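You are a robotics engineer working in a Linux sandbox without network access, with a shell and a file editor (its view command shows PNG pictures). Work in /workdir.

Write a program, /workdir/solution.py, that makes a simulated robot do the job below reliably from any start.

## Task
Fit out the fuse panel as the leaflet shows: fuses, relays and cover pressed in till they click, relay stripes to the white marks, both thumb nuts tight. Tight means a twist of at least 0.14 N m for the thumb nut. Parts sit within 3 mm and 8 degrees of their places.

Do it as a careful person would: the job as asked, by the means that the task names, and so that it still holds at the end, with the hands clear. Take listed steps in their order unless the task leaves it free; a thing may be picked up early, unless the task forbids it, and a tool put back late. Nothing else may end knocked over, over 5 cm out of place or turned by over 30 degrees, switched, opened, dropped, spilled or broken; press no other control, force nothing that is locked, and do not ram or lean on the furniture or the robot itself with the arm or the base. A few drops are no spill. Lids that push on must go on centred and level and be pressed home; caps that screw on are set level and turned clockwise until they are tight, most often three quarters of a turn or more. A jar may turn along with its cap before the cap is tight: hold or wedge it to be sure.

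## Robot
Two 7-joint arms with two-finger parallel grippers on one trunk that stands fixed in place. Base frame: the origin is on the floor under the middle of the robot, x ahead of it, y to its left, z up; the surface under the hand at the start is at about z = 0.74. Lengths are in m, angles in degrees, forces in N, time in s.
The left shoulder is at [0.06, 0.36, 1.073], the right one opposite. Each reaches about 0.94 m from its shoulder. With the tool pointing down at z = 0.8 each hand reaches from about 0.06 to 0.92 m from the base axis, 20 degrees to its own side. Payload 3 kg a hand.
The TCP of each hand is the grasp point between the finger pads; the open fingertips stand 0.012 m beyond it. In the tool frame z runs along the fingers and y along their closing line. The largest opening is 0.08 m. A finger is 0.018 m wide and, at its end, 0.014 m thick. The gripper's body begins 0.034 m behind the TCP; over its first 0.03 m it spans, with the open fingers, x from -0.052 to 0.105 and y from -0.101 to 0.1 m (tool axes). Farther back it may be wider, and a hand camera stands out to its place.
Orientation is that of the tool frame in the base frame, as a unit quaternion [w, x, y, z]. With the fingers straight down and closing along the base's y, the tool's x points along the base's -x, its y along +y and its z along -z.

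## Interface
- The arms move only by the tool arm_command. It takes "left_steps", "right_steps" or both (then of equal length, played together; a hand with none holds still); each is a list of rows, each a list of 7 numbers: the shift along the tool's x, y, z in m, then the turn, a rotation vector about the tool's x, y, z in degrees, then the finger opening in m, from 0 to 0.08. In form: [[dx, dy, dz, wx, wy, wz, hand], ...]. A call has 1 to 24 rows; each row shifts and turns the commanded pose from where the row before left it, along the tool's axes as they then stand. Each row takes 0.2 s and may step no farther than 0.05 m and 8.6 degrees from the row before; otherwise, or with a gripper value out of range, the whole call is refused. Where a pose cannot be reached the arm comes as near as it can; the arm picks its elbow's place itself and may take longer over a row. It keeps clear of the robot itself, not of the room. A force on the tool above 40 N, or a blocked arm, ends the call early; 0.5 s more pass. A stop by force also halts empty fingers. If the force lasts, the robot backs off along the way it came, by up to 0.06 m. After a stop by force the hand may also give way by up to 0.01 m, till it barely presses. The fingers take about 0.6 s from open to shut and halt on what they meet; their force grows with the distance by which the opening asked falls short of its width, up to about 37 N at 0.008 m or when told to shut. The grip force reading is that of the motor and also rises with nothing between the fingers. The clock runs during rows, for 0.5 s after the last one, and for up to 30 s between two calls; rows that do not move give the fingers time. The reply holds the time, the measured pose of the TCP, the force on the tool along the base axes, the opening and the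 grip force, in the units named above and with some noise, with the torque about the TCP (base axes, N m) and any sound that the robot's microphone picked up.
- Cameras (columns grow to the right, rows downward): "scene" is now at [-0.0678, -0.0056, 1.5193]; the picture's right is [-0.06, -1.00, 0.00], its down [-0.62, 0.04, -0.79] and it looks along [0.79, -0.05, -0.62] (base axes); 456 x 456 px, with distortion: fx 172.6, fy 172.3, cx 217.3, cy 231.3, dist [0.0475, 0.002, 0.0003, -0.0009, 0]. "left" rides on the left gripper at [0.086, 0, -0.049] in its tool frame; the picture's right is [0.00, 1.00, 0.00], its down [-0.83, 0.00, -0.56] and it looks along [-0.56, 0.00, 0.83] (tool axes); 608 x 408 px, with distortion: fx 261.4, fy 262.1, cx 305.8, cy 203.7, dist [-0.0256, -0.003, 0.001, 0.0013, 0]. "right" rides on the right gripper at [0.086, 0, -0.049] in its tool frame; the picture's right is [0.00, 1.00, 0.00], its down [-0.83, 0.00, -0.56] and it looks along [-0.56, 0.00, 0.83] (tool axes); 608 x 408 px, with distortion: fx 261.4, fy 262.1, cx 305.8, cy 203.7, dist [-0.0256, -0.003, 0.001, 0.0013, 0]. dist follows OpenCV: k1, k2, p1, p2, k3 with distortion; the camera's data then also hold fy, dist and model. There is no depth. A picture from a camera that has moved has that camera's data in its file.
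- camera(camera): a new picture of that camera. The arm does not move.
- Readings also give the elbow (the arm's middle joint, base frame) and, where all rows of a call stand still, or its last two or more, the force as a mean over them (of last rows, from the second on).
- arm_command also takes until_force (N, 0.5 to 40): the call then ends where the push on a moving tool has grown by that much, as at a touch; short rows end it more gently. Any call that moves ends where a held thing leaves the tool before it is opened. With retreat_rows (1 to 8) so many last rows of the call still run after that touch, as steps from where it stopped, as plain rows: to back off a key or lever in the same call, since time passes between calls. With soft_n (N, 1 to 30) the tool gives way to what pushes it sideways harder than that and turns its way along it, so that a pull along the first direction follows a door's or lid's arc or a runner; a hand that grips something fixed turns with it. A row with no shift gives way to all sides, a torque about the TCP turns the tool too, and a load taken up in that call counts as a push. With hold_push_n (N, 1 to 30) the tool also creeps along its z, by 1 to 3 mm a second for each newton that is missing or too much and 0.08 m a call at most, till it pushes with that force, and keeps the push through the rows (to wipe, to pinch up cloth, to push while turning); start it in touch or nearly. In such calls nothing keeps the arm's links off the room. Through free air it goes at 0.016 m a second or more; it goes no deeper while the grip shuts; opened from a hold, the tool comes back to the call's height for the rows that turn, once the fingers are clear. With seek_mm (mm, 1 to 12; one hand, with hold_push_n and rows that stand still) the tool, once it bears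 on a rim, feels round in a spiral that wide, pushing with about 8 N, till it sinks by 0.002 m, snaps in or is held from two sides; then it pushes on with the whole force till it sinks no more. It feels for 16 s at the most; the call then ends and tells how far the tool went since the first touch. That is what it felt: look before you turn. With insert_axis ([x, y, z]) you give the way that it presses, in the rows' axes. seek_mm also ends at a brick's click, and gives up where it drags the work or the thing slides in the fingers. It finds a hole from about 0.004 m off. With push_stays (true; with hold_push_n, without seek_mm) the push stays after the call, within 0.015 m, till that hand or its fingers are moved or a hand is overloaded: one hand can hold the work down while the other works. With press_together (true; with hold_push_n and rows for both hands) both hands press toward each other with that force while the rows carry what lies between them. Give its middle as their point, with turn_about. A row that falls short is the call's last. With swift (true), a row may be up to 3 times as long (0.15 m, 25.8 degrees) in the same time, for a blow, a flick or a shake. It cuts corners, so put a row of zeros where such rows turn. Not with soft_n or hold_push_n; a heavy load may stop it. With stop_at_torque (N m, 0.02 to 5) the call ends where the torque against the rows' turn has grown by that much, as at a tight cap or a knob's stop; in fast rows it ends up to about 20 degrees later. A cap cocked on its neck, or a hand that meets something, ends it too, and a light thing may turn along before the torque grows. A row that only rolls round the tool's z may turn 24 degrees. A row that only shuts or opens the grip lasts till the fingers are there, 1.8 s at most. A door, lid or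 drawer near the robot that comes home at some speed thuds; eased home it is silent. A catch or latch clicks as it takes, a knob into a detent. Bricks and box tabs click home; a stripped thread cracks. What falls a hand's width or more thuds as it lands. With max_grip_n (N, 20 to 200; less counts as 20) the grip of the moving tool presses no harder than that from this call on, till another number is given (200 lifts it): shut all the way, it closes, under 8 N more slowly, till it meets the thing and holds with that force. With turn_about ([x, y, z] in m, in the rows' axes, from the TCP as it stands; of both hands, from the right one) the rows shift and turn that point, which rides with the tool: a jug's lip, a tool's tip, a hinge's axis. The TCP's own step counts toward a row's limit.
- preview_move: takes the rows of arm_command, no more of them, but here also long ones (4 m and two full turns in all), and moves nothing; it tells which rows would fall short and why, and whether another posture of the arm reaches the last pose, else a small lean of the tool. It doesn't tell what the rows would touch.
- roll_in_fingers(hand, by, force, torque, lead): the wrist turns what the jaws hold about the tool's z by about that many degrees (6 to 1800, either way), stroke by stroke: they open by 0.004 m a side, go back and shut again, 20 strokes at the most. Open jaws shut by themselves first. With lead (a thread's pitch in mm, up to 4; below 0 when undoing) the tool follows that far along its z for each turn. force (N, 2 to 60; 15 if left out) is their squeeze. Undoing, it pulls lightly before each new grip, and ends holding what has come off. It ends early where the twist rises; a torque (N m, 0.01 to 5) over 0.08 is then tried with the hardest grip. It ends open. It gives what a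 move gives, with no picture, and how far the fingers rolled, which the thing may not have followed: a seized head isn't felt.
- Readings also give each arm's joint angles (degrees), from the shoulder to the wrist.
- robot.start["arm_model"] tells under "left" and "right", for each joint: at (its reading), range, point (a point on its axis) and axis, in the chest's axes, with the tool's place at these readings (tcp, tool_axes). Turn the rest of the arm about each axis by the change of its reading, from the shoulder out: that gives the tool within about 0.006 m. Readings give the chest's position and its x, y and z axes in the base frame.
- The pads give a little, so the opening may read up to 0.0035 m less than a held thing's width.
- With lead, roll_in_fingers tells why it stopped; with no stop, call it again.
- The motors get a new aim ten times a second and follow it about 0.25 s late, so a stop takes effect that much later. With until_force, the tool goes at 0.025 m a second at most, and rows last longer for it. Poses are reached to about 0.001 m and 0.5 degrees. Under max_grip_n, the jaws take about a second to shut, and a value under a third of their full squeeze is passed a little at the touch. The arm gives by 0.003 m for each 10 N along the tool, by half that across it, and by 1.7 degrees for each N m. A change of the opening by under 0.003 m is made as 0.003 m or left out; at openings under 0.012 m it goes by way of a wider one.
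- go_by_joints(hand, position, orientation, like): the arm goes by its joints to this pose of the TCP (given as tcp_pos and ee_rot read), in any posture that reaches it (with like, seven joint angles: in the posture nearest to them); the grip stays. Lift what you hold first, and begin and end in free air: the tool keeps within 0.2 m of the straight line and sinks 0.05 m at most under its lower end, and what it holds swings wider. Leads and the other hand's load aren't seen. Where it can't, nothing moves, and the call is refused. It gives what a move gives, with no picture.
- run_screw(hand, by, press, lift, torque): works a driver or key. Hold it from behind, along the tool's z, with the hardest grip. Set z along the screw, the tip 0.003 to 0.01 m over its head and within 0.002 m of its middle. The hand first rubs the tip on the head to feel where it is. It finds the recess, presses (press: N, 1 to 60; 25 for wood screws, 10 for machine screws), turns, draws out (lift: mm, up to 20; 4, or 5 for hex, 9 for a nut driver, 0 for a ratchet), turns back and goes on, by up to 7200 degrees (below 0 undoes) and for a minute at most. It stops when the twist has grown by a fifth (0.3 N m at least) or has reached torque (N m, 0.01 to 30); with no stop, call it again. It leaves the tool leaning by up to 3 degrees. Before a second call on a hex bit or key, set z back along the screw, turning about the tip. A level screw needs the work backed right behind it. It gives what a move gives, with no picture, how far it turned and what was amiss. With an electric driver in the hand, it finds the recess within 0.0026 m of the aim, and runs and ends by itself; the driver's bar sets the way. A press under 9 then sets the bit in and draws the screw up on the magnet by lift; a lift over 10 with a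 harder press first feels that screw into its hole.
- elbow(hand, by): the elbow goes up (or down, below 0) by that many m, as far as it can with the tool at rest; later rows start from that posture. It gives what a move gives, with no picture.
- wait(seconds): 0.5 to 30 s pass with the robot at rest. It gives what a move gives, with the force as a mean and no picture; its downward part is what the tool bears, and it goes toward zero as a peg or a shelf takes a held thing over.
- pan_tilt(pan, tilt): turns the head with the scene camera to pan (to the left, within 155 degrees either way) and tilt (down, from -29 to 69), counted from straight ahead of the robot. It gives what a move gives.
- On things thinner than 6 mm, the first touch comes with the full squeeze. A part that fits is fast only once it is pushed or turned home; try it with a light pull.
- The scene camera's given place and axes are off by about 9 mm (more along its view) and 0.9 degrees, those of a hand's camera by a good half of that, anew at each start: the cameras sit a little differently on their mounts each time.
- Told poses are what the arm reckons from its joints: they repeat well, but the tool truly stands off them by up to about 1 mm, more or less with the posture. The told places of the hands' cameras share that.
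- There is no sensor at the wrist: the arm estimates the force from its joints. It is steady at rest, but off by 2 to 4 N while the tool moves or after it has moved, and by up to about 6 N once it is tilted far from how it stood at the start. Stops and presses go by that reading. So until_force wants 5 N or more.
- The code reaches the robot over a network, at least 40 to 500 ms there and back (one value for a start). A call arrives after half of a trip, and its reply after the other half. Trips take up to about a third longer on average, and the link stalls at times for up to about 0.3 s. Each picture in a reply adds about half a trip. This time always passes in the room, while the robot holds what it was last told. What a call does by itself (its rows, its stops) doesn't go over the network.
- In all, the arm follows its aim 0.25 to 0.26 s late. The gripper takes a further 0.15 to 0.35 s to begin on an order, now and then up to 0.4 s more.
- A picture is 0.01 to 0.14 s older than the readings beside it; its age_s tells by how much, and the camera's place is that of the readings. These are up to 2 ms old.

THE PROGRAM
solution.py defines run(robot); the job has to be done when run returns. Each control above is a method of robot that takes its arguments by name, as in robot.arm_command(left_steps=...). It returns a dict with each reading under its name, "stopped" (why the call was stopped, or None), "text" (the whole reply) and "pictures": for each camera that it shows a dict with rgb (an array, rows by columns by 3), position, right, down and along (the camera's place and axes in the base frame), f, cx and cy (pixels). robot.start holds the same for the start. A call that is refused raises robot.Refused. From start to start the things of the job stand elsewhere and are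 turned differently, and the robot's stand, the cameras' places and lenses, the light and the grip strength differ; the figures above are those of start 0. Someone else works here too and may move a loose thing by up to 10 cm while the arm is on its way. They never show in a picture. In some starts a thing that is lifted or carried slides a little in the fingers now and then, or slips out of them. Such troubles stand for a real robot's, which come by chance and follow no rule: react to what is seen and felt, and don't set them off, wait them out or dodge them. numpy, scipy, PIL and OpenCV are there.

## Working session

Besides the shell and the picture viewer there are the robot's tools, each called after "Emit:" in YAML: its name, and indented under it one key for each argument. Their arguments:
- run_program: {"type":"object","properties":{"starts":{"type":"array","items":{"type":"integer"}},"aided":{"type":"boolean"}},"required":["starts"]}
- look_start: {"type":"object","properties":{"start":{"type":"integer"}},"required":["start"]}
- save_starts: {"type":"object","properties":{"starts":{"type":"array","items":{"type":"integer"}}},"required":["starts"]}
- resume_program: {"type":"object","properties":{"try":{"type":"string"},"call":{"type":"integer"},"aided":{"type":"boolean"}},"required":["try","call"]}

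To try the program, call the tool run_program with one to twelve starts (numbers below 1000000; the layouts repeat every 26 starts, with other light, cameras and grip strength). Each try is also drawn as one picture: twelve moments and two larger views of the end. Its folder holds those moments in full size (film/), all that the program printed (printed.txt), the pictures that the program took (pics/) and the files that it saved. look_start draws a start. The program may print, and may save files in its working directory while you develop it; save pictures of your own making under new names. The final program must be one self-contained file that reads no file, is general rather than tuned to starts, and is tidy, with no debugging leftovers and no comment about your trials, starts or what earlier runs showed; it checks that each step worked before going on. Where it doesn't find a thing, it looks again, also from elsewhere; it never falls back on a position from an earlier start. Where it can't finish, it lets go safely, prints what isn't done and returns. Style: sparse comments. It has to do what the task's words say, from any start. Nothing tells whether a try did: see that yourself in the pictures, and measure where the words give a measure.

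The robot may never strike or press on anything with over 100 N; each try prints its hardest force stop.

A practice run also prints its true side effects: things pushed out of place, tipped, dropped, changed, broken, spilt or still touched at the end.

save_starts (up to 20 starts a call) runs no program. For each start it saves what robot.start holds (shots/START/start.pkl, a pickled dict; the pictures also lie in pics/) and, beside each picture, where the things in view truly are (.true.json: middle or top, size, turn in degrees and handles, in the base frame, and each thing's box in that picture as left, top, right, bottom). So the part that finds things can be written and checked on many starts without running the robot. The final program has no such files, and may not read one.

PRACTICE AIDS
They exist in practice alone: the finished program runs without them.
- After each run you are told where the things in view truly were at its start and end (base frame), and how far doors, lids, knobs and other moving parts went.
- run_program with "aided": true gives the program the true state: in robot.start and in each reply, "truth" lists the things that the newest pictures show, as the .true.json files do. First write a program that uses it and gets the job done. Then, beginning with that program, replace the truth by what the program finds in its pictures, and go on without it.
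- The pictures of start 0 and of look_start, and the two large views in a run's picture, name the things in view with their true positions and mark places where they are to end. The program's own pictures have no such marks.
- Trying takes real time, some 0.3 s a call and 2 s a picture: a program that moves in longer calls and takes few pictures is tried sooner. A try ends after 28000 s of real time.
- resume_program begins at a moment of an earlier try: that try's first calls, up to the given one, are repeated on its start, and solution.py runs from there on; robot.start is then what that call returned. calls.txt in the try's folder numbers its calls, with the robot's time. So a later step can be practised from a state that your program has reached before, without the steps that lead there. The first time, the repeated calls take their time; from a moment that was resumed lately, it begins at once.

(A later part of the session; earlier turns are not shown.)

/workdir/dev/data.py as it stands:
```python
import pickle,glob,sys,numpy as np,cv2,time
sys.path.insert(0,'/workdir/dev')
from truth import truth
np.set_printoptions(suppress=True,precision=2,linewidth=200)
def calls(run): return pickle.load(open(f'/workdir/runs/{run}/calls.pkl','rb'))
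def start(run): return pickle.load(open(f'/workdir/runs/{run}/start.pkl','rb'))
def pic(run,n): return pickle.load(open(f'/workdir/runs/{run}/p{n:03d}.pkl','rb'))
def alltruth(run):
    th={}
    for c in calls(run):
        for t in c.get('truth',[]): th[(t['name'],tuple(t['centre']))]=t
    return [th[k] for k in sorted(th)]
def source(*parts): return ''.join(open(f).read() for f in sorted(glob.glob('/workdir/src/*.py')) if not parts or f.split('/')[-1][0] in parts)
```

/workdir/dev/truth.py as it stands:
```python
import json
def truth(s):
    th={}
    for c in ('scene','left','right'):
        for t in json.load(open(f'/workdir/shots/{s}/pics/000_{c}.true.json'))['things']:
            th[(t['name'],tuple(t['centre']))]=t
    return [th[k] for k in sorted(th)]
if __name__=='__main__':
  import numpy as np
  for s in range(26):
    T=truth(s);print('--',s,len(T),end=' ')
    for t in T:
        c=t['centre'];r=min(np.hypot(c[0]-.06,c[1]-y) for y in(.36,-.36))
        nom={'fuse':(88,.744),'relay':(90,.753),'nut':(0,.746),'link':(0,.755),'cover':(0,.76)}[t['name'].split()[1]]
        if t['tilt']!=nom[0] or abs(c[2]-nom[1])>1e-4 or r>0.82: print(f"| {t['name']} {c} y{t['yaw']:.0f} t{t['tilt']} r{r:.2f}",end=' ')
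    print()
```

Emit:
run_program:
  starts: [0,3,4,5,6]
  aided: true

```text
start 0: the program ran to its end; ended at 2877 s after 1474 calls; force stops 0; side effects: none; picture: runs/023_start0/film.png
truly, at the start (base frame, m): copper link middle [0.556, -0.226, 0.755], turned 7.0 degrees; green fuse middle [0.492, 0.102, 0.744], turned -103.0 degrees; yellow fuse middle [0.795, 0.011, 0.749], turned -16.0 degrees; orange fuse middle [0.525, 0.2, 0.744], turned -134.0 degrees; yellow fuse middle [0.45, -0.047, 0.744], turned -106.0 degrees; blue fuse middle [0.464, 0.201, 0.744], turned 6.0 degrees; green fuse middle [0.53, -0.112, 0.744], turned 139.0 degrees; red fuse middle [0.491, 0.023, 0.744], turned 84.0 degrees; yellow fuse middle [0.552, 0.069, 0.744], turned 139.0 degrees; black relay middle [0.796, -0.27, 0.753], turned -111.0 degrees; blue relay middle [0.814, -0.154, 0.753], turned 15.0 degrees; black relay middle [0.674, -0.44, 0.753], turned 157.0 degrees; brown relay middle [0.879, -0.38, 0.753], turned -90.0 degrees; thumb nut middle [0.533, -0.365, 0.746], turned -87.0 degrees; thumb nut middle [0.768, -0.4, 0.746], turned 92.0 degrees; fuse cover middle [0.668, 0.388, 0.76], turned -3.0 degrees
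truly, at the end (base frame, m): copper link middle [0.556, -0.226, 0.755], turned 7.0 degrees; green fuse middle [0.492, 0.102, 0.744], turned -103.0 degrees; yellow fuse middle [0.795, 0.011, 0.749], turned -16.0 degrees; orange fuse middle [0.525, 0.2, 0.744], turned -134.0 degrees; yellow fuse middle [0.45, -0.047, 0.744], turned -106.0 degrees; blue fuse middle [0.464, 0.201, 0.744], turned 6.0 degrees; green fuse middle [0.53, -0.112, 0.744], turned 139.0 degrees; red fuse middle [0.491, 0.023, 0.744], turned 84.0 degrees; yellow fuse middle [0.552, 0.069, 0.744], turned 139.0 degrees; black relay middle [0.708, -0.047, 0.778], turned -90.0 degrees; blue relay middle [0.708, 0.003, 0.778], turned -90.0 degrees; black relay middle [0.708, 0.053, 0.778], turned -90.0 degrees; brown relay middle [0.436, 0.039, 0.753], turned 1.0 degrees; thumb nut middle [0.533, -0.365, 0.746], turned -87.0 degrees; thumb nut middle [0.768, -0.4, 0.746], turned 92.0 degrees; fuse cover middle [0.668, 0.388, 0.76], turned -3.0 degrees
Not done: black relay 3, green fuse 1, yellow fuse 2, orange fuse 3, yellow fuse 4, main link, thumb nut 1, thumb nut 2, fuse cover
EV black relay 1@79 press_in: it slipped out of the fingers; lay_; blue relay 2@160 press_in: it slipped out of the fingers; black relay 3@218 press_in: it slipped out of the fingers; survey; survey; lay_; survey; survey; black relay 3@540 press_in: the hand met something on its way; lay_; black relay 3@593 press_in: the hand met something on its way; lay_; black relay 3@634 press_in: the hand met something on its way; lay_; black relay 3@675 press_in: the hand met something on its way; lay_; survey; survey; black relay 3@836 press_in: the hand met something on its way; lay_; survey; black relay 3@955 press_in: the hand met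 something on its way; lay_; survey; black relay 3@1070 press_in: the hand met something on its way; lay_; black relay 3@1111 press_in: the hand met something on its way; lay_; survey; black relay 3@1213 press_in: the hand met something on its way; lay_; survey; survey; s

start 3: the program ran to its end; ended at 1845 s after 953 calls; force stops 0; side effects: none; picture: runs/023_start3/film.png
truly, at the start (base frame, m): copper link middle [0.6, -0.242, 0.755], turned 1.0 degrees; green fuse middle [0.738, 0.211, 0.744], turned -70.0 degrees; yellow fuse middle [0.509, 0.191, 0.744], turned -31.0 degrees; orange fuse middle [0.573, 0.299, 0.745], turned 180.0 degrees; yellow fuse middle [0.721, 0.477, 0.744], turned 81.0 degrees; blue fuse middle [0.484, 0.04, 0.744], turned -120.0 degrees; green fuse middle [0.562, 0.006, 0.744], turned 45.0 degrees; red fuse middle [0.658, 0.16, 0.744], turned -131.0 degrees; yellow fuse middle [0.519, 0.268, 0.744], turned -128.0 degrees; black relay middle [0.758, -0.022, 0.753], turned -13.0 degrees; blue relay middle [0.526, -0.065, 0.753], turned 176.0 degrees; black relay middle [0.416, -0.195, 0.753], turned -13.0 degrees; brown relay middle [0.452, -0.088, 0.753], turned -136.0 degrees; thumb nut middle [0.786, -0.201, 0.746], turned -168.0 degrees; thumb nut middle [0.496, -0.256, 0.746], turned -63.0 degrees; fuse cover middle [0.811, 0.295, 0.76], turned -95.0 degrees
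truly, at the end (base frame, m): copper link middle [0.666, -0.117, 0.77], turned -90.0 degrees; green fuse middle [0.631, 0.102, 0.779], turned 90.0 degrees; yellow fuse middle [0.631, 0.036, 0.779], turned 90.0 degrees; orange fuse middle [0.631, 0.058, 0.779], turned 90.0 degrees; yellow fuse middle [0.63, 0.08, 0.779], turned 90.0 degrees; blue fuse middle [0.484, 0.04, 0.744], turned -120.0 degrees; green fuse middle [0.402, -0.02, 0.744], turned -179.0 degrees; red fuse middle [0.658, 0.16, 0.744], turned -131.0 degrees; yellow fuse middle [0.519, 0.268, 0.744], turned -128.0 degrees; black relay middle [0.708, 0.003, 0.778], turned -90.0 degrees; blue relay middle [0.708, 0.053, 0.778], turned -90.0 degrees; black relay middle [0.708, 0.103, 0.778], turned -90.0 degrees; brown relay middle [0.452, -0.088, 0.753], turned -136.0 degrees; thumb nut middle [0.639, -0.117, 0.778], turned 33.0 degrees; thumb nut middle [0.691, -0.117, 0.778], turned 62.0 degrees; fuse cover middle [0.63, 0.025, 0.781], turned -90.0 degrees
The panel is fitted out.
EV black relay 1@79 press_in: it slipped out of the fingers; blue relay 2@136 press_in: it slipped out of the fingers; lay_; black relay 3@219 press_in: it slipped out of the fingers; lay_; lay_; green fuse 1@322 press_in: it slipped out of the fingers; yellow fuse 2@407 press_in: it slipped out of the fingers; orange fuse 3@479 press_in: it slipped out of the fingers; yellow fuse 4@536 press_in: it slipped out of the fingers; main link@607 lay_link: it slipped out of the fingers; thumb nut 1@652 screw_on: it slipped out of the fingers; survey; thumb nut 2@817 screw_on: it slipped out of the fingers; fuse cover@922 press_in: it slipped out of the fingers

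start 4: the program ran to its end; ended at 3375 s after 1976 calls; force stops 1, the hardest at 56 N; side effects: none; picture: runs/023_start4/film.png
truly, at the start (base frame, m): copper link middle [0.553, -0.372, 0.755], turned 23.0 degrees; green fuse middle [0.856, 0.156, 0.744], turned 36.0 degrees; yellow fuse middle [0.674, 0.076, 0.744], turned 70.0 degrees; orange fuse middle [0.535, 0.219, 0.744], turned 135.0 degrees; yellow fuse middle [0.83, -0.042, 0.744], turned -180.0 degrees; blue fuse middle [0.555, -0.177, 0.744], turned -109.0 degrees; green fuse middle [0.836, 0.05, 0.744], turned -6.0 degrees; red fuse middle [0.541, 0.307, 0.744], turned -174.0 degrees; yellow fuse middle [0.794, -0.002, 0.748], turned 1.0 degrees; black relay middle [0.558, -0.28, 0.753], turned -174.0 degrees; blue relay middle [0.648, -0.411, 0.756], turned -149.0 degrees; black relay middle [0.811, -0.109, 0.753], turned -158.0 degrees; brown relay middle [0.783, -0.49, 0.753], turned -63.0 degrees; thumb nut middle [0.642, -0.268, 0.746], turned 36.0 degrees; thumb nut middle [0.813, -0.311, 0.746], turned -39.0 degrees; fuse cover middle [0.758, 0.204, 0.76], turned -98.0 degrees
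truly, at the end (base frame, m): copper link middle [0.664, -0.216, 0.77], turned -90.0 degrees; green fuse middle [0.631, 0.002, 0.779], turned 90.0 degrees; yellow fuse middle [0.631, -0.02, 0.779], turned 90.0 degrees; orange fuse middle [0.631, -0.042, 0.779], turned -90.0 degrees; yellow fuse middle [0.631, -0.064, 0.779], turned 90.0 degrees; blue fuse middle [0.555, -0.177, 0.744], turned -109.0 degrees; green fuse middle [0.448, -0.1, 0.744], turned -180.0 degrees; red fuse middle [0.541, 0.307, 0.744], turned -174.0 degrees; yellow fuse middle [0.484, -0.019, 0.744], turned -97.0 degrees; black relay middle [0.708, -0.097, 0.778], turned -90.0 degrees; blue relay middle [0.721, -0.051, 0.784], turned 57.0 degrees; black relay middle [0.708, 0.003, 0.778], turned -90.0 degrees; brown relay middle [0.783, -0.49, 0.753], turned -63.0 degrees; thumb nut middle [0.691, -0.217, 0.778], turned -38.0 degrees; thumb nut middle [0.639, -0.217, 0.778], turned 143.0 degrees; fuse cover middle [0.63, -0.075, 0.781], turned -90.0 degrees
The panel is fitted out.
EV lay_; black relay 1@105 press_in: it slipped out of the fingers; blue relay 2@165 press_in: it slipped out of the fingers; black relay 3@260 press_in: it slipped out of the fingers; black relay 3@278 pick: it has moved; black relay 3@290 pick: it has moved; lay_; lay_; lay_; green fuse 1@446 press_in: it slipped out of the fingers; yellow fuse 2@503 press_in: it slipped out of the fingers; orange fuse 3@561 press_in: it slipped out of the fingers; orange fuse 3@617 press_in: it did not go home; lay_; lay_; yellow fuse 4@744 press_in: it slipped out of the fingers; yellow fuse 4@802 press_in: it did not go home; lay_; main link@891 lay_link: it slipped out of the fingers; main link@910 finish: it did not go home;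 main link@914 pick: it has moved; lay_; lay_; thumb nut 1@1039 screw_on: it slipped out of the fingers; survey; thumb nut 2@1235 screw_on: it slipped out of the fingers; survey;

start 5: the program ran to its end; ended at 1691 s after 1031 calls; force stops 0; side effects: none; picture: runs/023_start5/film.png
truly, at the start (base frame, m): copper link middle [0.544, -0.27, 0.755], turned 38.0 degrees; green fuse middle [0.783, 0.181, 0.744], turned -78.0 degrees; yellow fuse middle [0.832, 0.014, 0.744], turned -4.0 degrees; orange fuse middle [0.547, 0.305, 0.744], turned -131.0 degrees; yellow fuse middle [0.472, 0.188, 0.744], turned -124.0 degrees; blue fuse middle [0.762, 0.105, 0.75], turned 97.0 degrees; green fuse middle [0.492, 0.083, 0.744], turned 101.0 degrees; red fuse middle [0.693, 0.161, 0.745], turned 156.0 degrees; yellow fuse middle [0.557, 0.01, 0.744], turned -52.0 degrees; black relay middle [0.58, -0.481, 0.753], turned -130.0 degrees; blue relay middle [0.819, -0.097, 0.753], turned 25.0 degrees; black relay middle [0.652, -0.425, 0.753], turned -118.0 degrees; brown relay middle [0.487, -0.105, 0.753], turned -83.0 degrees; thumb nut middle [0.829, -0.143, 0.746], turned 88.0 degrees; thumb nut middle [0.848, -0.295, 0.746], turned 9.0 degrees; fuse cover middle [0.866, 0.364, 0.76], turned -140.0 degrees
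truly, at the end (base frame, m): copper link middle [0.665, -0.117, 0.77], turned -90.0 degrees; green fuse middle [0.636, 0.158, 0.744], turned 104.0 degrees; yellow fuse middle [0.631, 0.036, 0.779], turned -90.0 degrees; orange fuse middle [0.631, 0.058, 0.779], turned 90.0 degrees; yellow fuse middle [0.631, 0.08, 0.779], turned 90.0 degrees; blue fuse middle [0.462, -0.013, 0.744], turned 1.0 degrees; green fuse middle [0.492, 0.083, 0.744], turned 101.0 degrees; red fuse middle [0.693, 0.161, 0.745], turned 156.0 degrees; yellow fuse middle [0.433, -0.182, 0.744], turned 180.0 degrees; black relay middle [0.708, 0.103, 0.778], turned -90.0 degrees; blue relay middle [0.708, 0.053, 0.778], turned -90.0 degrees; black relay middle [0.708, 0.003, 0.778], turned -90.0 degrees; brown relay middle [0.487, -0.105, 0.753], turned -83.0 degrees; thumb nut middle [0.691, -0.117, 0.778], turned -25.0 degrees; thumb nut middle [0.639, -0.117, 0.778], turned 29.0 degrees; fuse cover middle [0.63, 0.025, 0.781], turned 90.0 degrees
The panel is fitted out.
EV lay_; black relay 1@101 press_in: it slipped out of the fingers; lay_; blue relay 2@182 press_in: it slipped out of the fingers; black relay 3@240 press_in: it slipped out of the fingers; green fuse 1@297 press_in: it slipped out of the fingers; yellow fuse 2@357 press_in: it slipped out of the fingers; orange fuse 3@453 press_in: it slipped out of the fingers; lay_; lay_; yellow fuse 4@538 pick: it slipped out of the fingers; yellow fuse 4@582 press_in: it slipped out of the fingers; main link@627 lay_link: it slipped out of the fingers; thumb nut 1@672 screw_on: it slipped out of the fingers; lay_; thumb nut 2@831 screw_on: it slipped out of the fingers; fuse cover@943 pick: it slipped out of the fingers; fuse cover@976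 press_in: it slipped out of the fingers

start 6: the program ran to its end; ended at 1658 s after 799 calls; force stops 1, the hardest at 40 N; side effects: none; picture: runs/023_start6/film.png
truly, at the start (base frame, m): copper link middle [0.457, -0.141, 0.755], turned 7.0 degrees; green fuse middle [0.547, 0.095, 0.744], turned -103.0 degrees; yellow fuse middle [0.483, 0.098, 0.744], turned 116.0 degrees; orange fuse middle [0.778, 0.123, 0.75], turned 176.0 degrees; yellow fuse middle [0.514, 0.173, 0.744], turned -104.0 degrees; blue fuse middle [0.706, 0.485, 0.744], turned -179.0 degrees; green fuse middle [0.527, 0.296, 0.744], turned 3.0 degrees; red fuse middle [0.421, 0.278, 0.744], turned 99.0 degrees; yellow fuse middle [0.743, 0.253, 0.744], turned -35.0 degrees; black relay middle [0.781, -0.113, 0.753], turned -42.0 degrees; blue relay middle [0.52, -0.256, 0.753], turned 174.0 degrees; black relay middle [0.786, -0.011, 0.759], turned -25.0 degrees; brown relay middle [0.775, -0.381, 0.753], turned -126.0 degrees; thumb nut middle [0.598, -0.133, 0.746], turned 12.0 degrees; thumb nut middle [0.677, -0.447, 0.746], turned -147.0 degrees; fuse cover middle [0.864, 0.351, 0.76], turned -139.0 degrees
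truly, at the end (base frame, m): copper link middle [0.664, -0.065, 0.778], turned -89.0 degrees; green fuse middle [0.547, 0.095, 0.744], turned -103.0 degrees; yellow fuse middle [0.631, 0.13, 0.779], turned 90.0 degrees; orange fuse middle [0.631, 0.108, 0.779], turned 90.0 degrees; yellow fuse middle [0.631, 0.086, 0.779], turned 90.0 degrees; blue fuse middle [0.706, 0.485, 0.744], turned -179.0 degrees; green fuse middle [0.631, 0.152, 0.779], turned 90.0 degrees; red fuse middle [0.421, 0.278, 0.744], turned 99.0 degrees; yellow fuse middle [0.455, 0.103, 0.744], turned 151.0 degrees; black relay middle [0.708, 0.053, 0.778], turned -90.0 degrees; blue relay middle [0.708, 0.103, 0.778], turned -90.0 degrees; black relay middle [0.708, 0.153, 0.778], turned -90.0 degrees; brown relay middle [0.775, -0.381, 0.753], turned -126.0 degrees; thumb nut middle [0.598, -0.133, 0.746], turned 12.0 degrees; thumb nut middle [0.677, -0.447, 0.746], turned -147.0 degrees; fuse cover middle [0.864, 0.351, 0.76], turned -139.0 degrees
Not done: main link, thumb nut 1, thumb nut 2, fuse cover
EV lay_; black relay 1@102 press_in: it slipped out of the fingers; blue relay 2@160 press_in: it slipped out of the fingers; black relay 3@218 press_in: it slipped out of the fingers; green fuse 1@275 press_in: it slipped out of the fingers; yellow fuse 2@332 press_in: it slipped out of the fingers; lay_; orange fuse 3@443 press_in: it slipped out of the fingers; yellow fuse 4@503 press_in: it slipped out of the fingers; lay_; lay_; main link@624 lay_link: it slipped out of the fingers; survey; main link@699 fit: there is no room to grip it; main link@706 fit: there is no room to grip it; main link@713 fit: there is no room to grip it; main link@720 fit: there is no room to grip it; main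 link@727 fit: there is no room to grip it; main link@734 fit: there is no room to grip it; main link@741 fit: there is no room to grip it; main link@748 fit: there is no room to grip it; main link@755 fit:
```

```bash
cd /workdir; t(){ awk -v a=$2 -v b=$3 '{n=substr($1,2)+0} /^\[/ && n>=a && n<=b' runs/023_start$1/trace.txt | sed -E 's/ q \[[^]]*\]//; s/like \[[^]]*\]//; s/arm_co/ac/; s/Mz [-0-9.]+ //; s/ t [0-9.]+//' | cut -c1-${4:-170}; }; t 4 160 205; echo; t 5 292 325
```

```text
[160]   ac l 2 0.0 {'until_force': 15} [0.7072, -0.0474, 0.8259] F [-0.7, -0.1, 1.5] w 0.0252  
[161]   ac l 1 0.0  [0.7072, -0.0474, 0.826] F [-0.9, -0.1, 1.5] w 0.0252  
[162]   picture 30 left
[162] << find_held <blue relay m1.42 [2.7, 0.1, 15.5] z[0.14, -0.0, 0.99] x[0.99, -0.0, -0.14] w26.2> 0.2500 = <blue relay m1.18 [2.9, 0.1, 15.4] z[0.14, -0.0, 0.99] x[0.
[162] << panel_offset T([630.1, -74.5, 739.7] yaw180 tilt180) = [0.0, 0.0, 0.0]
[162] !! FORCED DROP 0
[163]   ac l 1 0.0342  [0.7072, -0.0474, 0.826] F [-0.7, -0.2, 1.8] w 0.0343  
[164]   ac l 2 0.0342  [0.7071, -0.0472, 0.8555] F [-1.7, -2.2, -1.9] w 0.0343  
[165]   ac l 1 0.0  [0.7072, -0.0473, 0.8555] F [-1.5, -2.3, -1.9] w 0.0  
[165] !! SETBACK in press_in left blue relay 2 : it slipped out of the fingers
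[165] >> stand_down 
[166]   go_by_ l 0   [0.4194, 0.4199, 1.0199] F [0.9, -1.5, -0.4] w 0.0  
[166] >> fit blue relay 2
[166] >> inspect <blue relay m0.00 [707.3, -46.6, 785.7] z[-0.0, 0.0, -1.0] x[0.0, 1.0, 0.0] w0.0>
[167]   go_by_ r 0   [0.6347, -0.0844, 0.9294] F [1.1, 2.4, -0.2] w 0.0421  
[168]   ac r 1 0.08  [0.6348, -0.0844, 0.9293] F [1.1, 2.4, -0.4] w 0.0801  
[169]   ac r 1 0.08  [0.6348, -0.0844, 0.9293] F [1.0, 2.4, -0.3] w 0.0801  
[170]   picture 31 right
[171]   go_by_ r 0   [0.729, -0.0921, 0.9431] F [-0.3, 0.4, -0.5] w 0.0801  
[172]   ac r 1 0.08  [0.729, -0.0921, 0.9433] F [-0.3, 0.3, -0.4] w 0.0801  
[173]   picture 32 right
[174]   go_by_ r 0   [0.7109, -0.0576, 0.8872] F [1.1, 1.4, 1.3] w 0.0801  
[175]   ac r 1 0.08  [0.7105, -0.0572, 0.8872] F [1.0, 1.0, 1.2] w 0.0801  
[176]   picture 33 right
[177]   go_by_ r 0   [0.6833, -0.0607, 0.8833] F [1.8, 1.8, -0.9] w 0.0801  
[178]   ac r 1 0.08  [0.6832, -0.0608, 0.8832] F [1.6, 1.8, -0.8] w 0.0801  
[179]   picture 34 right
[179] << inspect  = <blue relay m0.72 [707.9, -48.0, 790.6] z[0.03, 0.98, 0.19] x[1.0, -0.02, -0.07] w0.0>
[179]    grasp G(s3.2 right T([708.9, -41.1, 802.5] yaw-92 tilt12) open40 <blue relay m0.00 [-9.1, 0.0, 10.4] z[1.0, 0.0, 0.0] x[-0.0, 1.0, 0.0] w26.0>)
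[179] >> pick <blue relay m0.72 [707.9, -48.0, 790.6] z[0.03, 0.98, 0.19] x[1.0, -0.02, -0.07] w0.0> G(s3.2 right T([708.9, -41.1, 802.5] yaw-92 tilt12) open40 <blue rela
[180]   go_by_ r 0   [0.7119, -0.05, 0.8469] F [0.0, 0.6, 0.2] w 0.0801  
[181]   ac r 1 0.04000000000000005  [0.712, -0.0501, 0.8471] F [0.0, 0.5, 0.2] w 0.04  
[182]   ac r 1 0.04000000000000005  [0.7119, -0.0501, 0.8471] F [0.0, 0.6, 0.2] w 0.04  
[183]   picture 35 right
[183] << follow <blue relay m0.72 [707.9, -48.0, 790.6] z[0.03, 0.98, 0.19] x[1.0, -0.02, -0.07] w0.0> = <blue relay m0.54 [707.4, -47.5, 790.6] z[0.04, 0.98, 0.19] x[1.0
[184]   ac r 1 0.04000000000000005 {'until_force': 15} [0.7103, -0.0449, 0.8265] F [1.7, 1.2, 2.0] w 0.04  
[185]   ac r 7 0.04000000000000005 {'until_force': 8} [0.7081, -0.0401, 0.8024] F [1.5, 0.4, 0.9] w 0.04  
[186]   ac r 1 0.04000000000000005  [0.7089, -0.0412, 0.8025] F [1.5, 1.2, 0.2] w 0.04  
[187]   ac r 1 0.0 {'max_grip_n': 200} [0.7091, -0.0412, 0.8026] F [2.1, 1.4, 0.2] w 0.0255  
[188]   ac r 4 0.0 {'until_force': 25} [0.7088, -0.0416, 0.8161] F [3.4, 0.7, -0.4] w 0.0255  
[189]   ac r 2 0.0  [0.7094, -0.0446, 0.8554] F [0.8, 1.8, -0.9] w 0.0255  
[189] << pick  = right
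[189] >> hand_over right
[190]   go_by_ r 0   [0.4806, 0.0001, 0.8705] F [3.6, 3.0, 0.4] w 0.0255  
[191]   ac r 1 0.0  [0.4806, 0.0002, 0.8704] F [3.5, 3.1, 0.4] w 0.0255  
[192]   picture 36 right
[192] << find_held <blue relay m0.00 [-8.5, 0.0, 10.5] z[1.0, 0.0, 0.0] x[-0.0, 1.0, 0.0] w26.5> 0.2500 = <blue relay m0.32 [-8.5, -0.1, 10.5] z[1.0, -0.0, -0.0] x[0.0, 1
[193]   ac l 1 0.0445  [0.42, 0.42, 1.0198] F [-0.7, -1.0, -0.9] w 0.0447  
[194]   go_by_ l 0   [0.4811, 0.0803, 0.9212] F [0.0, 1.7, 0.1] w 0.0447  
[195]   ac l 2 0.0445 {'until_force': 15} [0.4805, 0.0386, 0.8909] F [-2.5, 1.1, 2.1] w 0.0447  
[196]   ac l 5 0.0445 {'until_force': 8} [0.4808, 0.0248, 0.879] F [-1.1, -0.8, 1.0] w 0.0447  
[197]   ac l 1 0.0 {'max_grip_n': 200} [0.4803, 0.0244, 0.879] F [-2.2, -1.5, 1.7] w 0.0252  
[198]   ac r 1 0.042499999999999996  [0.4802, 0.0005, 0.87] F [3.0, 1.1, 0.3] w 0.0424  
[199]   ac r 3 0.042499999999999996  [0.4798, -0.0571, 0.9263] F [2.3, 1.2, 1.7] w 0.0424  
[200]   go_by_ r 0   [0.4202, -0.4197, 1.0202] F [0.0, 2.0, -0.1] w 0.0424  
[201]   ac l 1 0.0  [0.4806, 0.0247, 0.8791] F [-1.2, -0.8, 0.9] w 0.0252  
[202]   picture 37 left
[202] << find_held <blue relay m0.00 [1.6, 0.0, 15.1] z[0.13, 0.01, 0.99] x[0.01, -1.0, 0.0] w26.2> 0.2500 = <blue relay m0.23 [1.6, -0.1, 15.2] z[0.13, 0.01, 0.99] x[0.0
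[202] << hand_over  = left
[202] >> press_in left blue relay 2
[203]   go_by_ l 0   [0.7085, -0.047, 0.8797] F [-2.6, -0.7, -0.2] w 0.0252  
[204]   ac l 2 0.0 {'until_force': 15} [0.7076, -0.0475, 0.8253] F [0.1, -1.1, -0.8] w 0.0252  
[205]   ac l 1 0.0  [0.7076, -0.0474, 0.8254] F [0.1, -1.1, -0.6] w 0.0252  

[292]   ac r 2 0.0 {'until_force': 15} [0.6308, 0.1018, 0.826] F [-0.1, 0.1, -0.6] w 0.028  
[293]   ac r 1 0.0  [0.6307, 0.1018, 0.8257] F [-0.1, 0.2, -0.7] w 0.028  
[294]   picture 53 right
[294] << find_held <green fuse m0.93 [1.8, 0.0, 14.3] z[0.14, 0.0, 0.99] x[0.99, -0.0, -0.14] w29.0> 0.2500 = <green fuse m1.09 [1.5, -0.1, 13.8] z[0.14, 0.0, 0.99] x[0.9
[294] << panel_offset T([630.6, 25.2, 740.0] yaw180 tilt180) = [0.31, 0.58, 0.69]
[294] !! FORCED DROP 0
[295]   ac r 1 0.037000000000000005  [0.6307, 0.1018, 0.8258] F [-0.2, 0.3, -0.6] w 0.037  
[296]   ac r 2 0.037000000000000005  [0.6302, 0.1016, 0.8552] F [1.0, -0.2, -2.1] w 0.037  
[297]   ac r 1 0.0  [0.6303, 0.1018, 0.8555] F [0.7, -0.1, -1.5] w 0.0  
[297] !! SETBACK in press_in right green fuse 1 : it slipped out of the fingers
[297] >> stand_down 
[298]   go_by_ r 0   [0.4201, -0.4205, 1.0199] F [0.0, 0.4, -1.3] w 0.0  
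[298] >> fit green fuse 1
[298] >> inspect <green fuse m0.00 [630.4, 102.2, 786.0] z[0.0, -0.0, -1.0] x[-0.0, -1.0, 0.0] w0.0>
[299]   go_by_ l 0   [0.5575, 0.1431, 0.9291] F [-0.7, 0.4, 1.7] w 0.0438  
[300]   ac l 1 0.08  [0.5573, 0.1431, 0.9288] F [-0.8, 0.1, 1.5] w 0.0798  
[301]   ac l 1 0.08  [0.5573, 0.1431, 0.9289] F [-0.8, 0.3, 1.6] w 0.0798  
[302]   picture 54 left
[303]   go_by_ l 0   [0.6559, 0.1475, 0.9429] F [-1.6, -0.7, 0.9] w 0.0798  
[304]   ac l 1 0.08  [0.6558, 0.1474, 0.943] F [-1.6, -0.7, 0.9] w 0.0798  
[305]   picture 55 left
[306]   go_by_ l 0   [0.6357, 0.1084, 0.891] F [1.1, -0.3, 1.2] w 0.0798  
[307]   ac l 1 0.08  [0.6353, 0.1087, 0.891] F [1.3, -0.8, 1.2] w 0.0798  
[308]   picture 56 left
[309]   go_by_ l 0   [0.605, 0.1157, 0.8862] F [-0.2, -0.1, 0.7] w 0.0798  
[310]   ac l 1 0.08  [0.6049, 0.1153, 0.8864] F [0.1, 0.1, 0.7] w 0.0798  
[311]   picture 57 left
[311] << inspect  = <green fuse m1.23 [630.9, 100.6, 794.9] z[0.03, 0.05, -1.0] x[-0.0, 1.0, 0.05] w0.0>
[311] >> finish green fuse 1
[312]   go_by_ l 0   [0.6304, 0.1019, 0.8433] F [-0.5, -1.2, 3.4] w 0.0798  
[312] >> prod left green fuse 1 34
[313]   ac l 1 0.0  [0.6304, 0.1021, 0.8434] F [-0.7, -1.2, 3.4] w 0.0  
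[314]   ac l 1 0.0 {'until_force': 15} [0.6305, 0.1024, 0.8245] F [-1.0, 0.4, 2.4] w 0.0  
[315]   ac l 16 0.0 {'until_force': 34} [0.6328, 0.1023, 0.8078] F [-1.3, 0.4, 4.5] w 0.0  heard: snap | stopped in row 13 (left hand): FORCE; 's line, as far along as th
[316]   ac l 2 0.0  [0.6323, 0.1024, 0.8564] F [-1.1, -0.1, -0.6] w 0.0  
[316] << prod  = -0.0010
[316] << fit  = True
[316] >> fit yellow fuse 2
[316] >> inspect <yellow fuse m1.23 [475.8, 192.4, 744.2] z[-0.57, -0.82, -0.0] x[0.0, 0.0, -1.0] w0.0>
[317]   go_by_ l 0   [0.4763, 0.2024, 0.8392] F [0.9, -1.3, -0.2] w 0.0  
[318]   ac l 1 0.08  [0.476, 0.2021, 0.8395] F [0.5, -1.2, -0.7] w 0.08  
[319]   ac l 1 0.08  [0.476, 0.2021, 0.8394] F [0.5, -1.3, -0.6] w 0.08  
[320]   picture 58 left
[321]   go_by_ l 0   [0.5053, 0.1922, 0.8351] F [-1.6, 0.4, 1.0] w 0.08  
[322]   ac l 1 0.08  [0.5051, 0.1922, 0.835] F [-1.6, 0.4, 1.0] w 0.08  
[323]   picture 59 left
[323] << inspect  = <yellow fuse m1.30 [476.3, 192.2, 744.2] z[-0.57, -0.82, -0.0] x[0.0, 0.0, -1.0] w0.0>
[323]    grasp G(s3.0 left T([471.5, 185.2, 753.8] yaw55 tilt0) open42 <yellow fuse m0.00 [-8.5, 0.0, 9.6] z[1.0, -0.0, -0.0] x[0.0, -0.0, 1.0] w28.0>)
[323] >> pick <yellow fuse m1.30 [476.3, 192.2, 744.2] z[-0.57, -0.82, -0.0] x[0.0, 0.0, -1.0] w0.0> G(s3.0 left T([471.5, 185.2, 753.8] yaw55 tilt0) open42 <yellow fuse 
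[324]   go_by_ l 0   [0.471, 0.1851, 0.7986] F [0.2, -0.9, 1.4] w 0.08  
[325]   ac l 1 0.04200000000000009  [0.471, 0.1851, 0.7986] F [0.3, -0.9, 1.3] w 0.042  
```

```bash
cd /workdir; cat > dev/tr.sh <<'E'
# tr.sh run from to [width]
awk -v a=$2 -v b=$3 '{n=substr($1,2)+0} /^\[/ && n>=a && n<=b' /workdir/runs/$1/trace.txt | sed -E 's/ q \[[^]]*\]//; s/like \[[^]]*\]//; s/arm_co/ac/; s/Mz [-0-9.]+ //; s/ t [0-9.]+//; s/(0\.0[0-9]{3})[0-9]+/\1/; s/until_force/uf/; s/ +/ /g' | cut -c1-${4:-170}
E
cat > dev/th.py <<'E'
"""th.py run name x y from to: truth history of the thing with that name nearest (x,y)"""
from data import *
run,name=sys.argv[1:3]; x,y,a,b=map(float,sys.argv[3:7]); last=None
for i,c in enumerate(calls(run)):
    ts=[t for t in c.get('truth',[]) if t['name']==name and np.hypot(t['centre'][0]-x,t['centre'][1]-y)<.09]
    if a<=i<=b and ts:
        t=min(ts,key=lambda t:np.hypot(t['centre'][0]-x,t['centre'][1]-y)); k=(t['centre'],t.get('tilt'),t.get('turn',t.get('turn_deg')))
        if k!=last: print(i+1,k); last=k
E
sh dev/tr.sh 023_start4 205 225; dev/py dev/th.py 023_start4 "blue relay" .708 -.047 160 300;  dev/py dev/th.py 023_start5 "green fuse" .631 .102 290 1000
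```

```text
[205] ac l 1 0.0 [0.7076, -0.0474, 0.8254] F [0.1, -1.1, -0.6] w 0.0252 
[206] picture 38 left
[206] << find_held <blue relay m0.23 [1.6, -0.1, 15.2] z[0.13, 0.01, 0.99] x[0.01, -1.0, 0.0] w26.2> 0.2500 = <blue relay m0.24 [1.7, -0.0, 15.4] z[0.13, 0.01, 0.99] x[0.
[206] << panel_offset T([630.1, -74.5, 739.7] yaw180 tilt180) = [0.0, 0.0, 0.0]
[207] ac l 1 0.0 [0.7074, -0.0475, 0.8193] F [-1.3, 0.1, 1.1] w 0.0252 
[208] ac l 2 0.0 [0.7076, -0.0475, 0.8133] F [-1.6, 0.2, 1.3] w 0.0252 
[209] ac l 6 0.0 {'uf': 7} [0.7079, -0.0471, 0.8029] F [-2.6, 2.2, 2.5] w 0.0252 stopped in row 6 (left hand): FORCE; 's line, as far along as the tool got
[210] ac l 14 0.0 {'uf': 24} [0.7135, -0.0475, 0.7981] F [-1.0, 0.7, 2.1] w 0.0252 stopped in row 12 (left hand): FORCE; 's line, as far along as the tool got
[211] ac l 1 0.0 [0.7134, -0.0475, 0.7981] F [-1.2, 0.8, 2.3] w 0.0252 
[212] picture 39 left
[212] << find_held <blue relay m0.24 [1.7, -0.0, 15.4] z[0.13, 0.01, 0.99] x[0.01, -1.0, 0.0] w26.2> 0.1200 = <blue relay m0.24 [-1.1, -0.1, 14.7] z[0.01, 0.01, 1.0] x[1.
[213] ac l 18 0.0 {'uf': 34} [0.7173, -0.0492, 0.7979] F [-2.3, 0.9, 0.4] w 0.0252 stopped in row 13 (left hand): FORCE; 's line, as far along as the tool got
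[214] ac l 1 0.0 [0.7173, -0.0492, 0.7979] F [-2.0, 0.3, 0.7] w 0.0252 
[215] picture 40 left
[215] << find_held <blue relay m0.24 [-1.1, -0.1, 14.7] z[0.01, 0.01, 1.0] x[1.0, 0.01, -0.01] w26.2> 0.1200 = <blue relay m0.35 [-1.4, -0.1, 14.3] z[0.01, 0.0, 1.0] x[1.
[216] ac l 1 0.0352 [0.7175, -0.0491, 0.7963] F [0.2, -1.6, -1.2] w 0.0351 
[217] ac l 4 0.0352 [0.7177, -0.0492, 0.8473] F [-0.6, -1.7, -1.7] w 0.0351 
[217] >> prod left blue relay 2 34
[218] ac l 1 0.0 [0.7176, -0.0492, 0.847] F [0.1, -1.8, -0.7] w 0.0 
[219] ac l 1 0.0 {'uf': 15} [0.7075, -0.0468, 0.8251] F [-2.2, -0.5, -1.4] w 0.0 
[220] ac l 16 0.0 {'uf': 34} [0.7087, -0.0481, 0.809] F [-1.3, 0.0, 3.3] w 0.0 stopped in row 13 (left hand): FORCE; 's line, as far along as the tool got
[221] ac l 2 0.0 [0.7069, -0.0469, 0.8572] F [0.7, 0.0, -2.1] w 0.0 
[221] << prod = -0.0001
[221] << press_in = <blue relay m0.65 [714.3, -49.1, 783.9] z[-0.11, -0.01, -0.99] x[0.99, -0.0, -0.11] w0.0>
[221] << fit = True
[221] >> fit black relay 3
[221] >> inspect <black relay m1.30 [563.2, -278.4, 752.7] z[-1.0, -0.1, 0.0] x[-0.0, 0.0, -1.0] w0.0>
[222] go_by_ l 0 [0.4199, 0.4198, 1.0202] F [0.8, -1.7, -0.2] w 0.0 
[223] go_by_ r 0 [0.5359, -0.2762, 0.8444] F [2.6, 1.1, 0.1] w 0.0424 
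[224] ac r 1 0.08 [0.5355, -0.276, 0.8444] F [0.9, 1.5, -0.3] w 0.0801 
[225] ac r 1 0.08 [0.5355, -0.276, 0.8444] F [0.8, 1.5, -0.4] w 0.0801 
161 ([0.707, -0.047, 0.805], 1, None)
163 ([0.707, -0.047, 0.787], 1, None)
187 ([0.708, -0.047, 0.787], 4, None)
188 ([0.708, -0.047, 0.801], 4, None)
189 ([0.709, -0.05, 0.84], 4, None)
203 ([0.713, -0.047, 0.864], 102, None)
204 ([0.712, -0.048, 0.81], 102, None)
205 ([0.712, -0.047, 0.81], 102, None)
207 ([0.712, -0.048, 0.804], 102, None)
208 ([0.712, -0.048, 0.798], 102, None)
209 ([0.712, -0.047, 0.788], 102, None)
210 ([0.716, -0.048, 0.784], 90, None)
213 ([0.72, -0.049, 0.784], 90, None)
216 ([0.72, -0.05, 0.784], 90, None)
220 ([0.721, -0.051, 0.784], 90, None)
291 ([0.63, 0.102, 0.86], 2, None)
292 ([0.63, 0.101, 0.807], 2, None)
293 ([0.63, 0.101, 0.806], 2, None)
295 ([0.63, 0.101, 0.789], 2, None)
315 ([0.631, 0.102, 0.779], 0, None)
381 ([0.631, 0.096, 0.778], 88, None)
400 ([0.63, 0.097, 0.779], 73, None)
401 ([0.63, 0.09, 0.786], 34, None)
402 ([0.63, 0.106, 0.778], 90, None)
974 ([0.635, 0.123, 0.773], 132, None)
```

```bash
cd /workdir; sh dev/tr.sh 023_start5 352 403 210 | grep -v -E 'picture|go_by'; dev/py dev/th.py 023_start5 "yellow fuse" .631 .08 350 403
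```

```text
[352] ac r 1 0.0 [0.6305, 0.0802, 0.8261] F [-0.8, 0.6, -0.2] w 0.028 
[353] << find_held <yellow fuse m0.68 [2.5, 0.0, 14.7] z[0.15, 0.0, 0.99] x[0.99, 0.0, -0.15] w29.0> 0.2500 = <yellow fuse m1.05 [2.3, 0.0, 14.4] z[0.15, 0.0, 0.99] x[0.99, 0.0, -0.15] w29.0>
[353] << panel_offset T([630.6, 25.2, 740.0] yaw180 tilt180) = [0.43, 0.72, 0.59]
[354] ac r 1 0.0 [0.6313, 0.0815, 0.8198] F [-1.4, 0.8, -0.9] w 0.028 
[354] !! FORCED DROP 1
[355] ac r 1 0.0370 [0.6316, 0.081, 0.82] F [-1.0, 0.5, -1.0] w 0.037 
[356] ac r 1 0.0370 [0.6315, 0.0809, 0.8496] F [0.4, 0.9, -1.1] w 0.037 
[357] ac r 1 0.0 [0.6318, 0.0807, 0.8506] F [0.1, 1.2, -0.5] w 0.0 
[357] !! SETBACK in press_in right yellow fuse 2 : it slipped out of the fingers
[357] >> stand_down 
[358] >> fit yellow fuse 2
[358] >> inspect <yellow fuse m0.00 [631.9, 80.5, 786.0] z[0.0, 0.0, -1.0] x[-0.0, -1.0, -0.0] w0.0>
[360] ac l 1 0.08 [0.5862, 0.1061, 0.9432] F [-0.3, 0.2, -1.1] w 0.08 
[361] ac l 1 0.08 [0.5862, 0.1061, 0.9432] F [-0.3, 0.1, -1.1] w 0.08 
[364] ac l 1 0.08 [0.6768, 0.1069, 0.9432] F [-1.0, -0.6, 0.4] w 0.08 
[367] ac l 1 0.08 [0.6406, 0.0812, 0.8731] F [-0.4, 1.0, 0.0] w 0.08 
[370] ac l 1 0.08 [0.6104, 0.0883, 0.8691] F [-0.4, 0.5, 0.9] w 0.08 
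[371] << inspect = <yellow fuse m1.12 [635.2, 73.7, 777.4] z[0.01, 1.0, -0.01] x[-0.0, -0.01, -1.0] w0.0>
[371] grasp G(s2.8 left T([635.4, 82.3, 788.6] yaw-91 tilt1) open42 <yellow fuse m0.00 [-8.5, 0.0, 11.3] z[1.0, 0.0, -0.0] x[0.0, 0.0, 1.0] w28.0>)
[371] >> pick <yellow fuse m1.12 [635.2, 73.7, 777.4] z[0.01, 1.0, -0.01] x[-0.0, -0.01, -1.0] w0.0> G(s2.8 left T([635.4, 82.3, 788.6] yaw-91 tilt1) open42 <yellow fuse m0.00 [-8.5, 0.0, 11.3] z[1.0, 0.0, -0.0
[373] ac l 1 0.0420 [0.6357, 0.0832, 0.8336] F [-0.9, -0.7, 1.3] w 0.042 
[374] ac l 1 0.0420 [0.6357, 0.0832, 0.8335] F [-0.9, -0.8, 1.3] w 0.042 
[375] << follow <yellow fuse m1.12 [635.2, 73.7, 777.4] z[0.01, 1.0, -0.01] x[-0.0, -0.01, -1.0] w0.0> = <yellow fuse m0.69 [635.4, 73.6, 777.5] z[0.01, 1.0, -0.01] x[-0.0, -0.01, -1.0] w0.0>
[376] ac l 1 0.0420 {'uf': 15} [0.6357, 0.082, 0.814] F [-0.4, 0.8, 2.4] w 0.042 
[377] ac l 7 0.0420 {'uf': 8} [0.6353, 0.0824, 0.7882] F [-0.6, -0.3, 3.3] w 0.042 
[378] ac l 1 0.0420 [0.6353, 0.0824, 0.7885] F [-0.6, -0.3, 3.3] w 0.042 
[379] ac l 1 0.0 {'max_grip_n': 200} [0.6356, 0.0824, 0.789] F [-0.5, -0.2, 3.2] w 0.0268 
[380] ac l 4 0.0 {'uf': 25} [0.6354, 0.0825, 0.803] F [-0.6, 0.8, 0.5] w 0.0268 
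[381] ac l 2 0.0 [0.635, 0.0829, 0.843] F [-0.8, -0.7, -0.5] w 0.0268 heard: pop
[381] << pick = left
[381] >> hand_over left
[383] ac l 1 0.0 [0.4799, 0.0001, 0.87] F [1.2, -0.2, 1.0] w 0.0268 
[384] << find_held <yellow fuse m0.00 [-8.6, 0.0, 11.1] z[1.0, 0.0, -0.0] x[0.0, 0.0, 1.0] w27.8> 0.2500 = <yellow fuse m0.72 [-7.8, -0.1, 13.2] z[1.0, -0.0, 0.01] x[-0.01, -0.0, 1.0] w27.8>
[385] ac r 1 0.0458 [0.4198, -0.4199, 1.0199] F [0.4, 0.7, -1.3] w 0.0458 
[387] ac r 2 0.0458 {'uf': 15} [0.4791, -0.0397, 0.8887] F [-0.5, -1.6, 0.7] w 0.0458 
[388] ac r 5 0.0458 {'uf': 8} [0.4802, -0.0267, 0.8777] F [-2.0, -1.9, 0.4] w 0.0458 
[389] ac r 1 0.0 {'max_grip_n': 200} [0.4802, -0.0268, 0.8778] F [-1.7, -1.7, 0.4] w 0.0283 
[390] ac l 1 0.0438 [0.4796, 0.0001, 0.87] F [1.2, -0.1, 1.0] w 0.0438 
[391] ac l 3 0.0438 [0.4797, 0.0568, 0.9262] F [0.3, 1.1, 0.8] w 0.0438 
[393] ac r 1 0.0 [0.4798, -0.0265, 0.8781] F [-0.8, -0.8, 0.5] w 0.0283 
[394] << find_held <yellow fuse m0.00 [2.0, 0.0, 16.5] z[0.15, 0.0, 0.99] x[0.99, 0.0, -0.15] w29.3> 0.2500 = <yellow fuse m0.88 [2.1, 0.1, 16.5] z[0.15, 0.0, 0.99] x[0.99, 0.0, -0.15] w29.3>
[394] << hand_over = right
[394] >> press_in right yellow fuse 2
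[396] ac r 2 0.0 {'uf': 15} [0.6306, 0.0796, 0.8283] F [-1.3, 0.6, -0.7] w 0.0283 
[397] ac r 1 0.0 [0.6305, 0.0795, 0.8282] F [-1.3, 0.6, -0.7] w 0.0283 
[398] << find_held <yellow fuse m0.88 [2.1, 0.1, 16.5] z[0.15, 0.0, 0.99] x[0.99, 0.0, -0.15] w29.3> 0.2500 = <yellow fuse m1.20 [2.0, 0.2, 16.5] z[0.15, 0.0, 0.99] x[0.99, 0.0, -0.15] w29.3>
[398] << panel_offset T([630.6, 25.2, 740.0] yaw180 tilt180) = [0.69, 0.47, 0.71]
[399] ac r 1 0.0 [0.6313, 0.0806, 0.8221] F [-0.3, 0.3, -0.8] w 0.0283 
[400] ac r 1 0.0 [0.6315, 0.0804, 0.8163] F [0.2, 0.4, 0.3] w 0.0283 
[401] ac r 6 0.0 {'uf': 7} [0.632, 0.0795, 0.8126] F [-0.4, 0.7, 1.0] w 0.0283 stopped in row 4 (right hand): FORCE; 's line, as far along as the tool got
[402] ac r 6 0.0 {'uf': 25} [0.6317, 0.0798, 0.8325] F [0.6, -0.3, -2.2] w 0.0283 
[403] ac r 1 0.0 [0.6305, 0.0799, 0.8274] F [0.3, 0.2, -0.4] w 0.0283 
351 ([0.63, 0.079, 0.805], 2, None)
354 ([0.631, 0.081, 0.799], 2, None)
355 ([0.635, 0.081, 0.778], 88, None)
379 ([0.636, 0.081, 0.778], 88, None)
380 ([0.636, 0.081, 0.793], 88, None)
381 ([0.635, 0.081, 0.832], 86, None)
395 ([0.63, 0.081, 0.856], 0, None)
396 ([0.63, 0.081, 0.804], 0, None)
399 ([0.631, 0.082, 0.798], 0, None)
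400 ([0.631, 0.081, 0.792], 0, None)
401 ([0.631, 0.08, 0.788], 1, None)
402 ([0.631, 0.08, 0.808], 1, None)
403 ([0.63, 0.081, 0.803], 1, None)
```

```bash
cd /workdir; for f in runs/02[0-3]_start*/trace.txt; do awk -v f=${f:5:11} '/>> prod/ && / 34$/ {s=$0; c=0; on=1} on && /heard/ {c=1} on && /<< prod/ {print f, substr(s,1,44), c?"CLICK":"-", $NF; on=0}' $f; done | awk '{printf "%s %s %s-%s %s %s | ", $1,$2,$6,$7,$(NF-1),$NF} NR%4==0{print ""}'; echo; grep -ho "heard: [a-z ,]*" runs/02*/trace.txt | sort | uniq -c
```

```text
021_start17 [339] green-fuse CLICK True | 021_start17 [434] orange-fuse CLICK True | 021_start18 [147] blue-relay CLICK True | 022_start23 [396] yellow-fuse CLICK True | 
023_start0/ [94] black-relay CLICK -0.0012 | 023_start0/ [176] blue-relay CLICK -0.0011 | 023_start3/ [94] black-relay CLICK -0.0010 | 023_start3/ [151] blue-relay CLICK -0.0009 | 
023_start3/ [234] black-relay CLICK -0.0009 | 023_start3/ [494] orange-fuse CLICK -0.0009 | 023_start3/ [937] fuse-cover CLICK -0.0012 | 023_start4/ [121] black-relay CLICK -0.0009 | 
023_start4/ [217] blue-relay - -0.0001 | 023_start4/ [462] green-fuse CLICK -0.0005 | 023_start4/ [518] yellow-fuse CLICK -0.0010 | 023_start4/ [613] orange-fuse - 0.0115 | 
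023_start4/ [798] yellow-fuse - 0.0115 | 023_start4/ [1951] fuse-cover CLICK -0.0015 | 023_start5/ [116] black-relay CLICK -0.0011 | 023_start5/ [197] blue-relay CLICK -0.0013 | 
023_start5/ [255] black-relay CLICK -0.0011 | 023_start5/ [312] green-fuse CLICK -0.0010 | 023_start5/ [469] orange-fuse CLICK -0.0008 | 023_start5/ [597] yellow-fuse CLICK -0.0012 | 
023_start6/ [117] black-relay CLICK -0.0010 | 023_start6/ [175] blue-relay CLICK -0.0011 | 023_start6/ [233] black-relay CLICK -0.0010 | 023_start6/ [290] green-fuse CLICK -0.0008 | 
023_start6/ [458] orange-fuse CLICK -0.0010 | 
      1 heard: pop
      1 heard: snap
    181 heard: snap 
      1 heard: thud 
```

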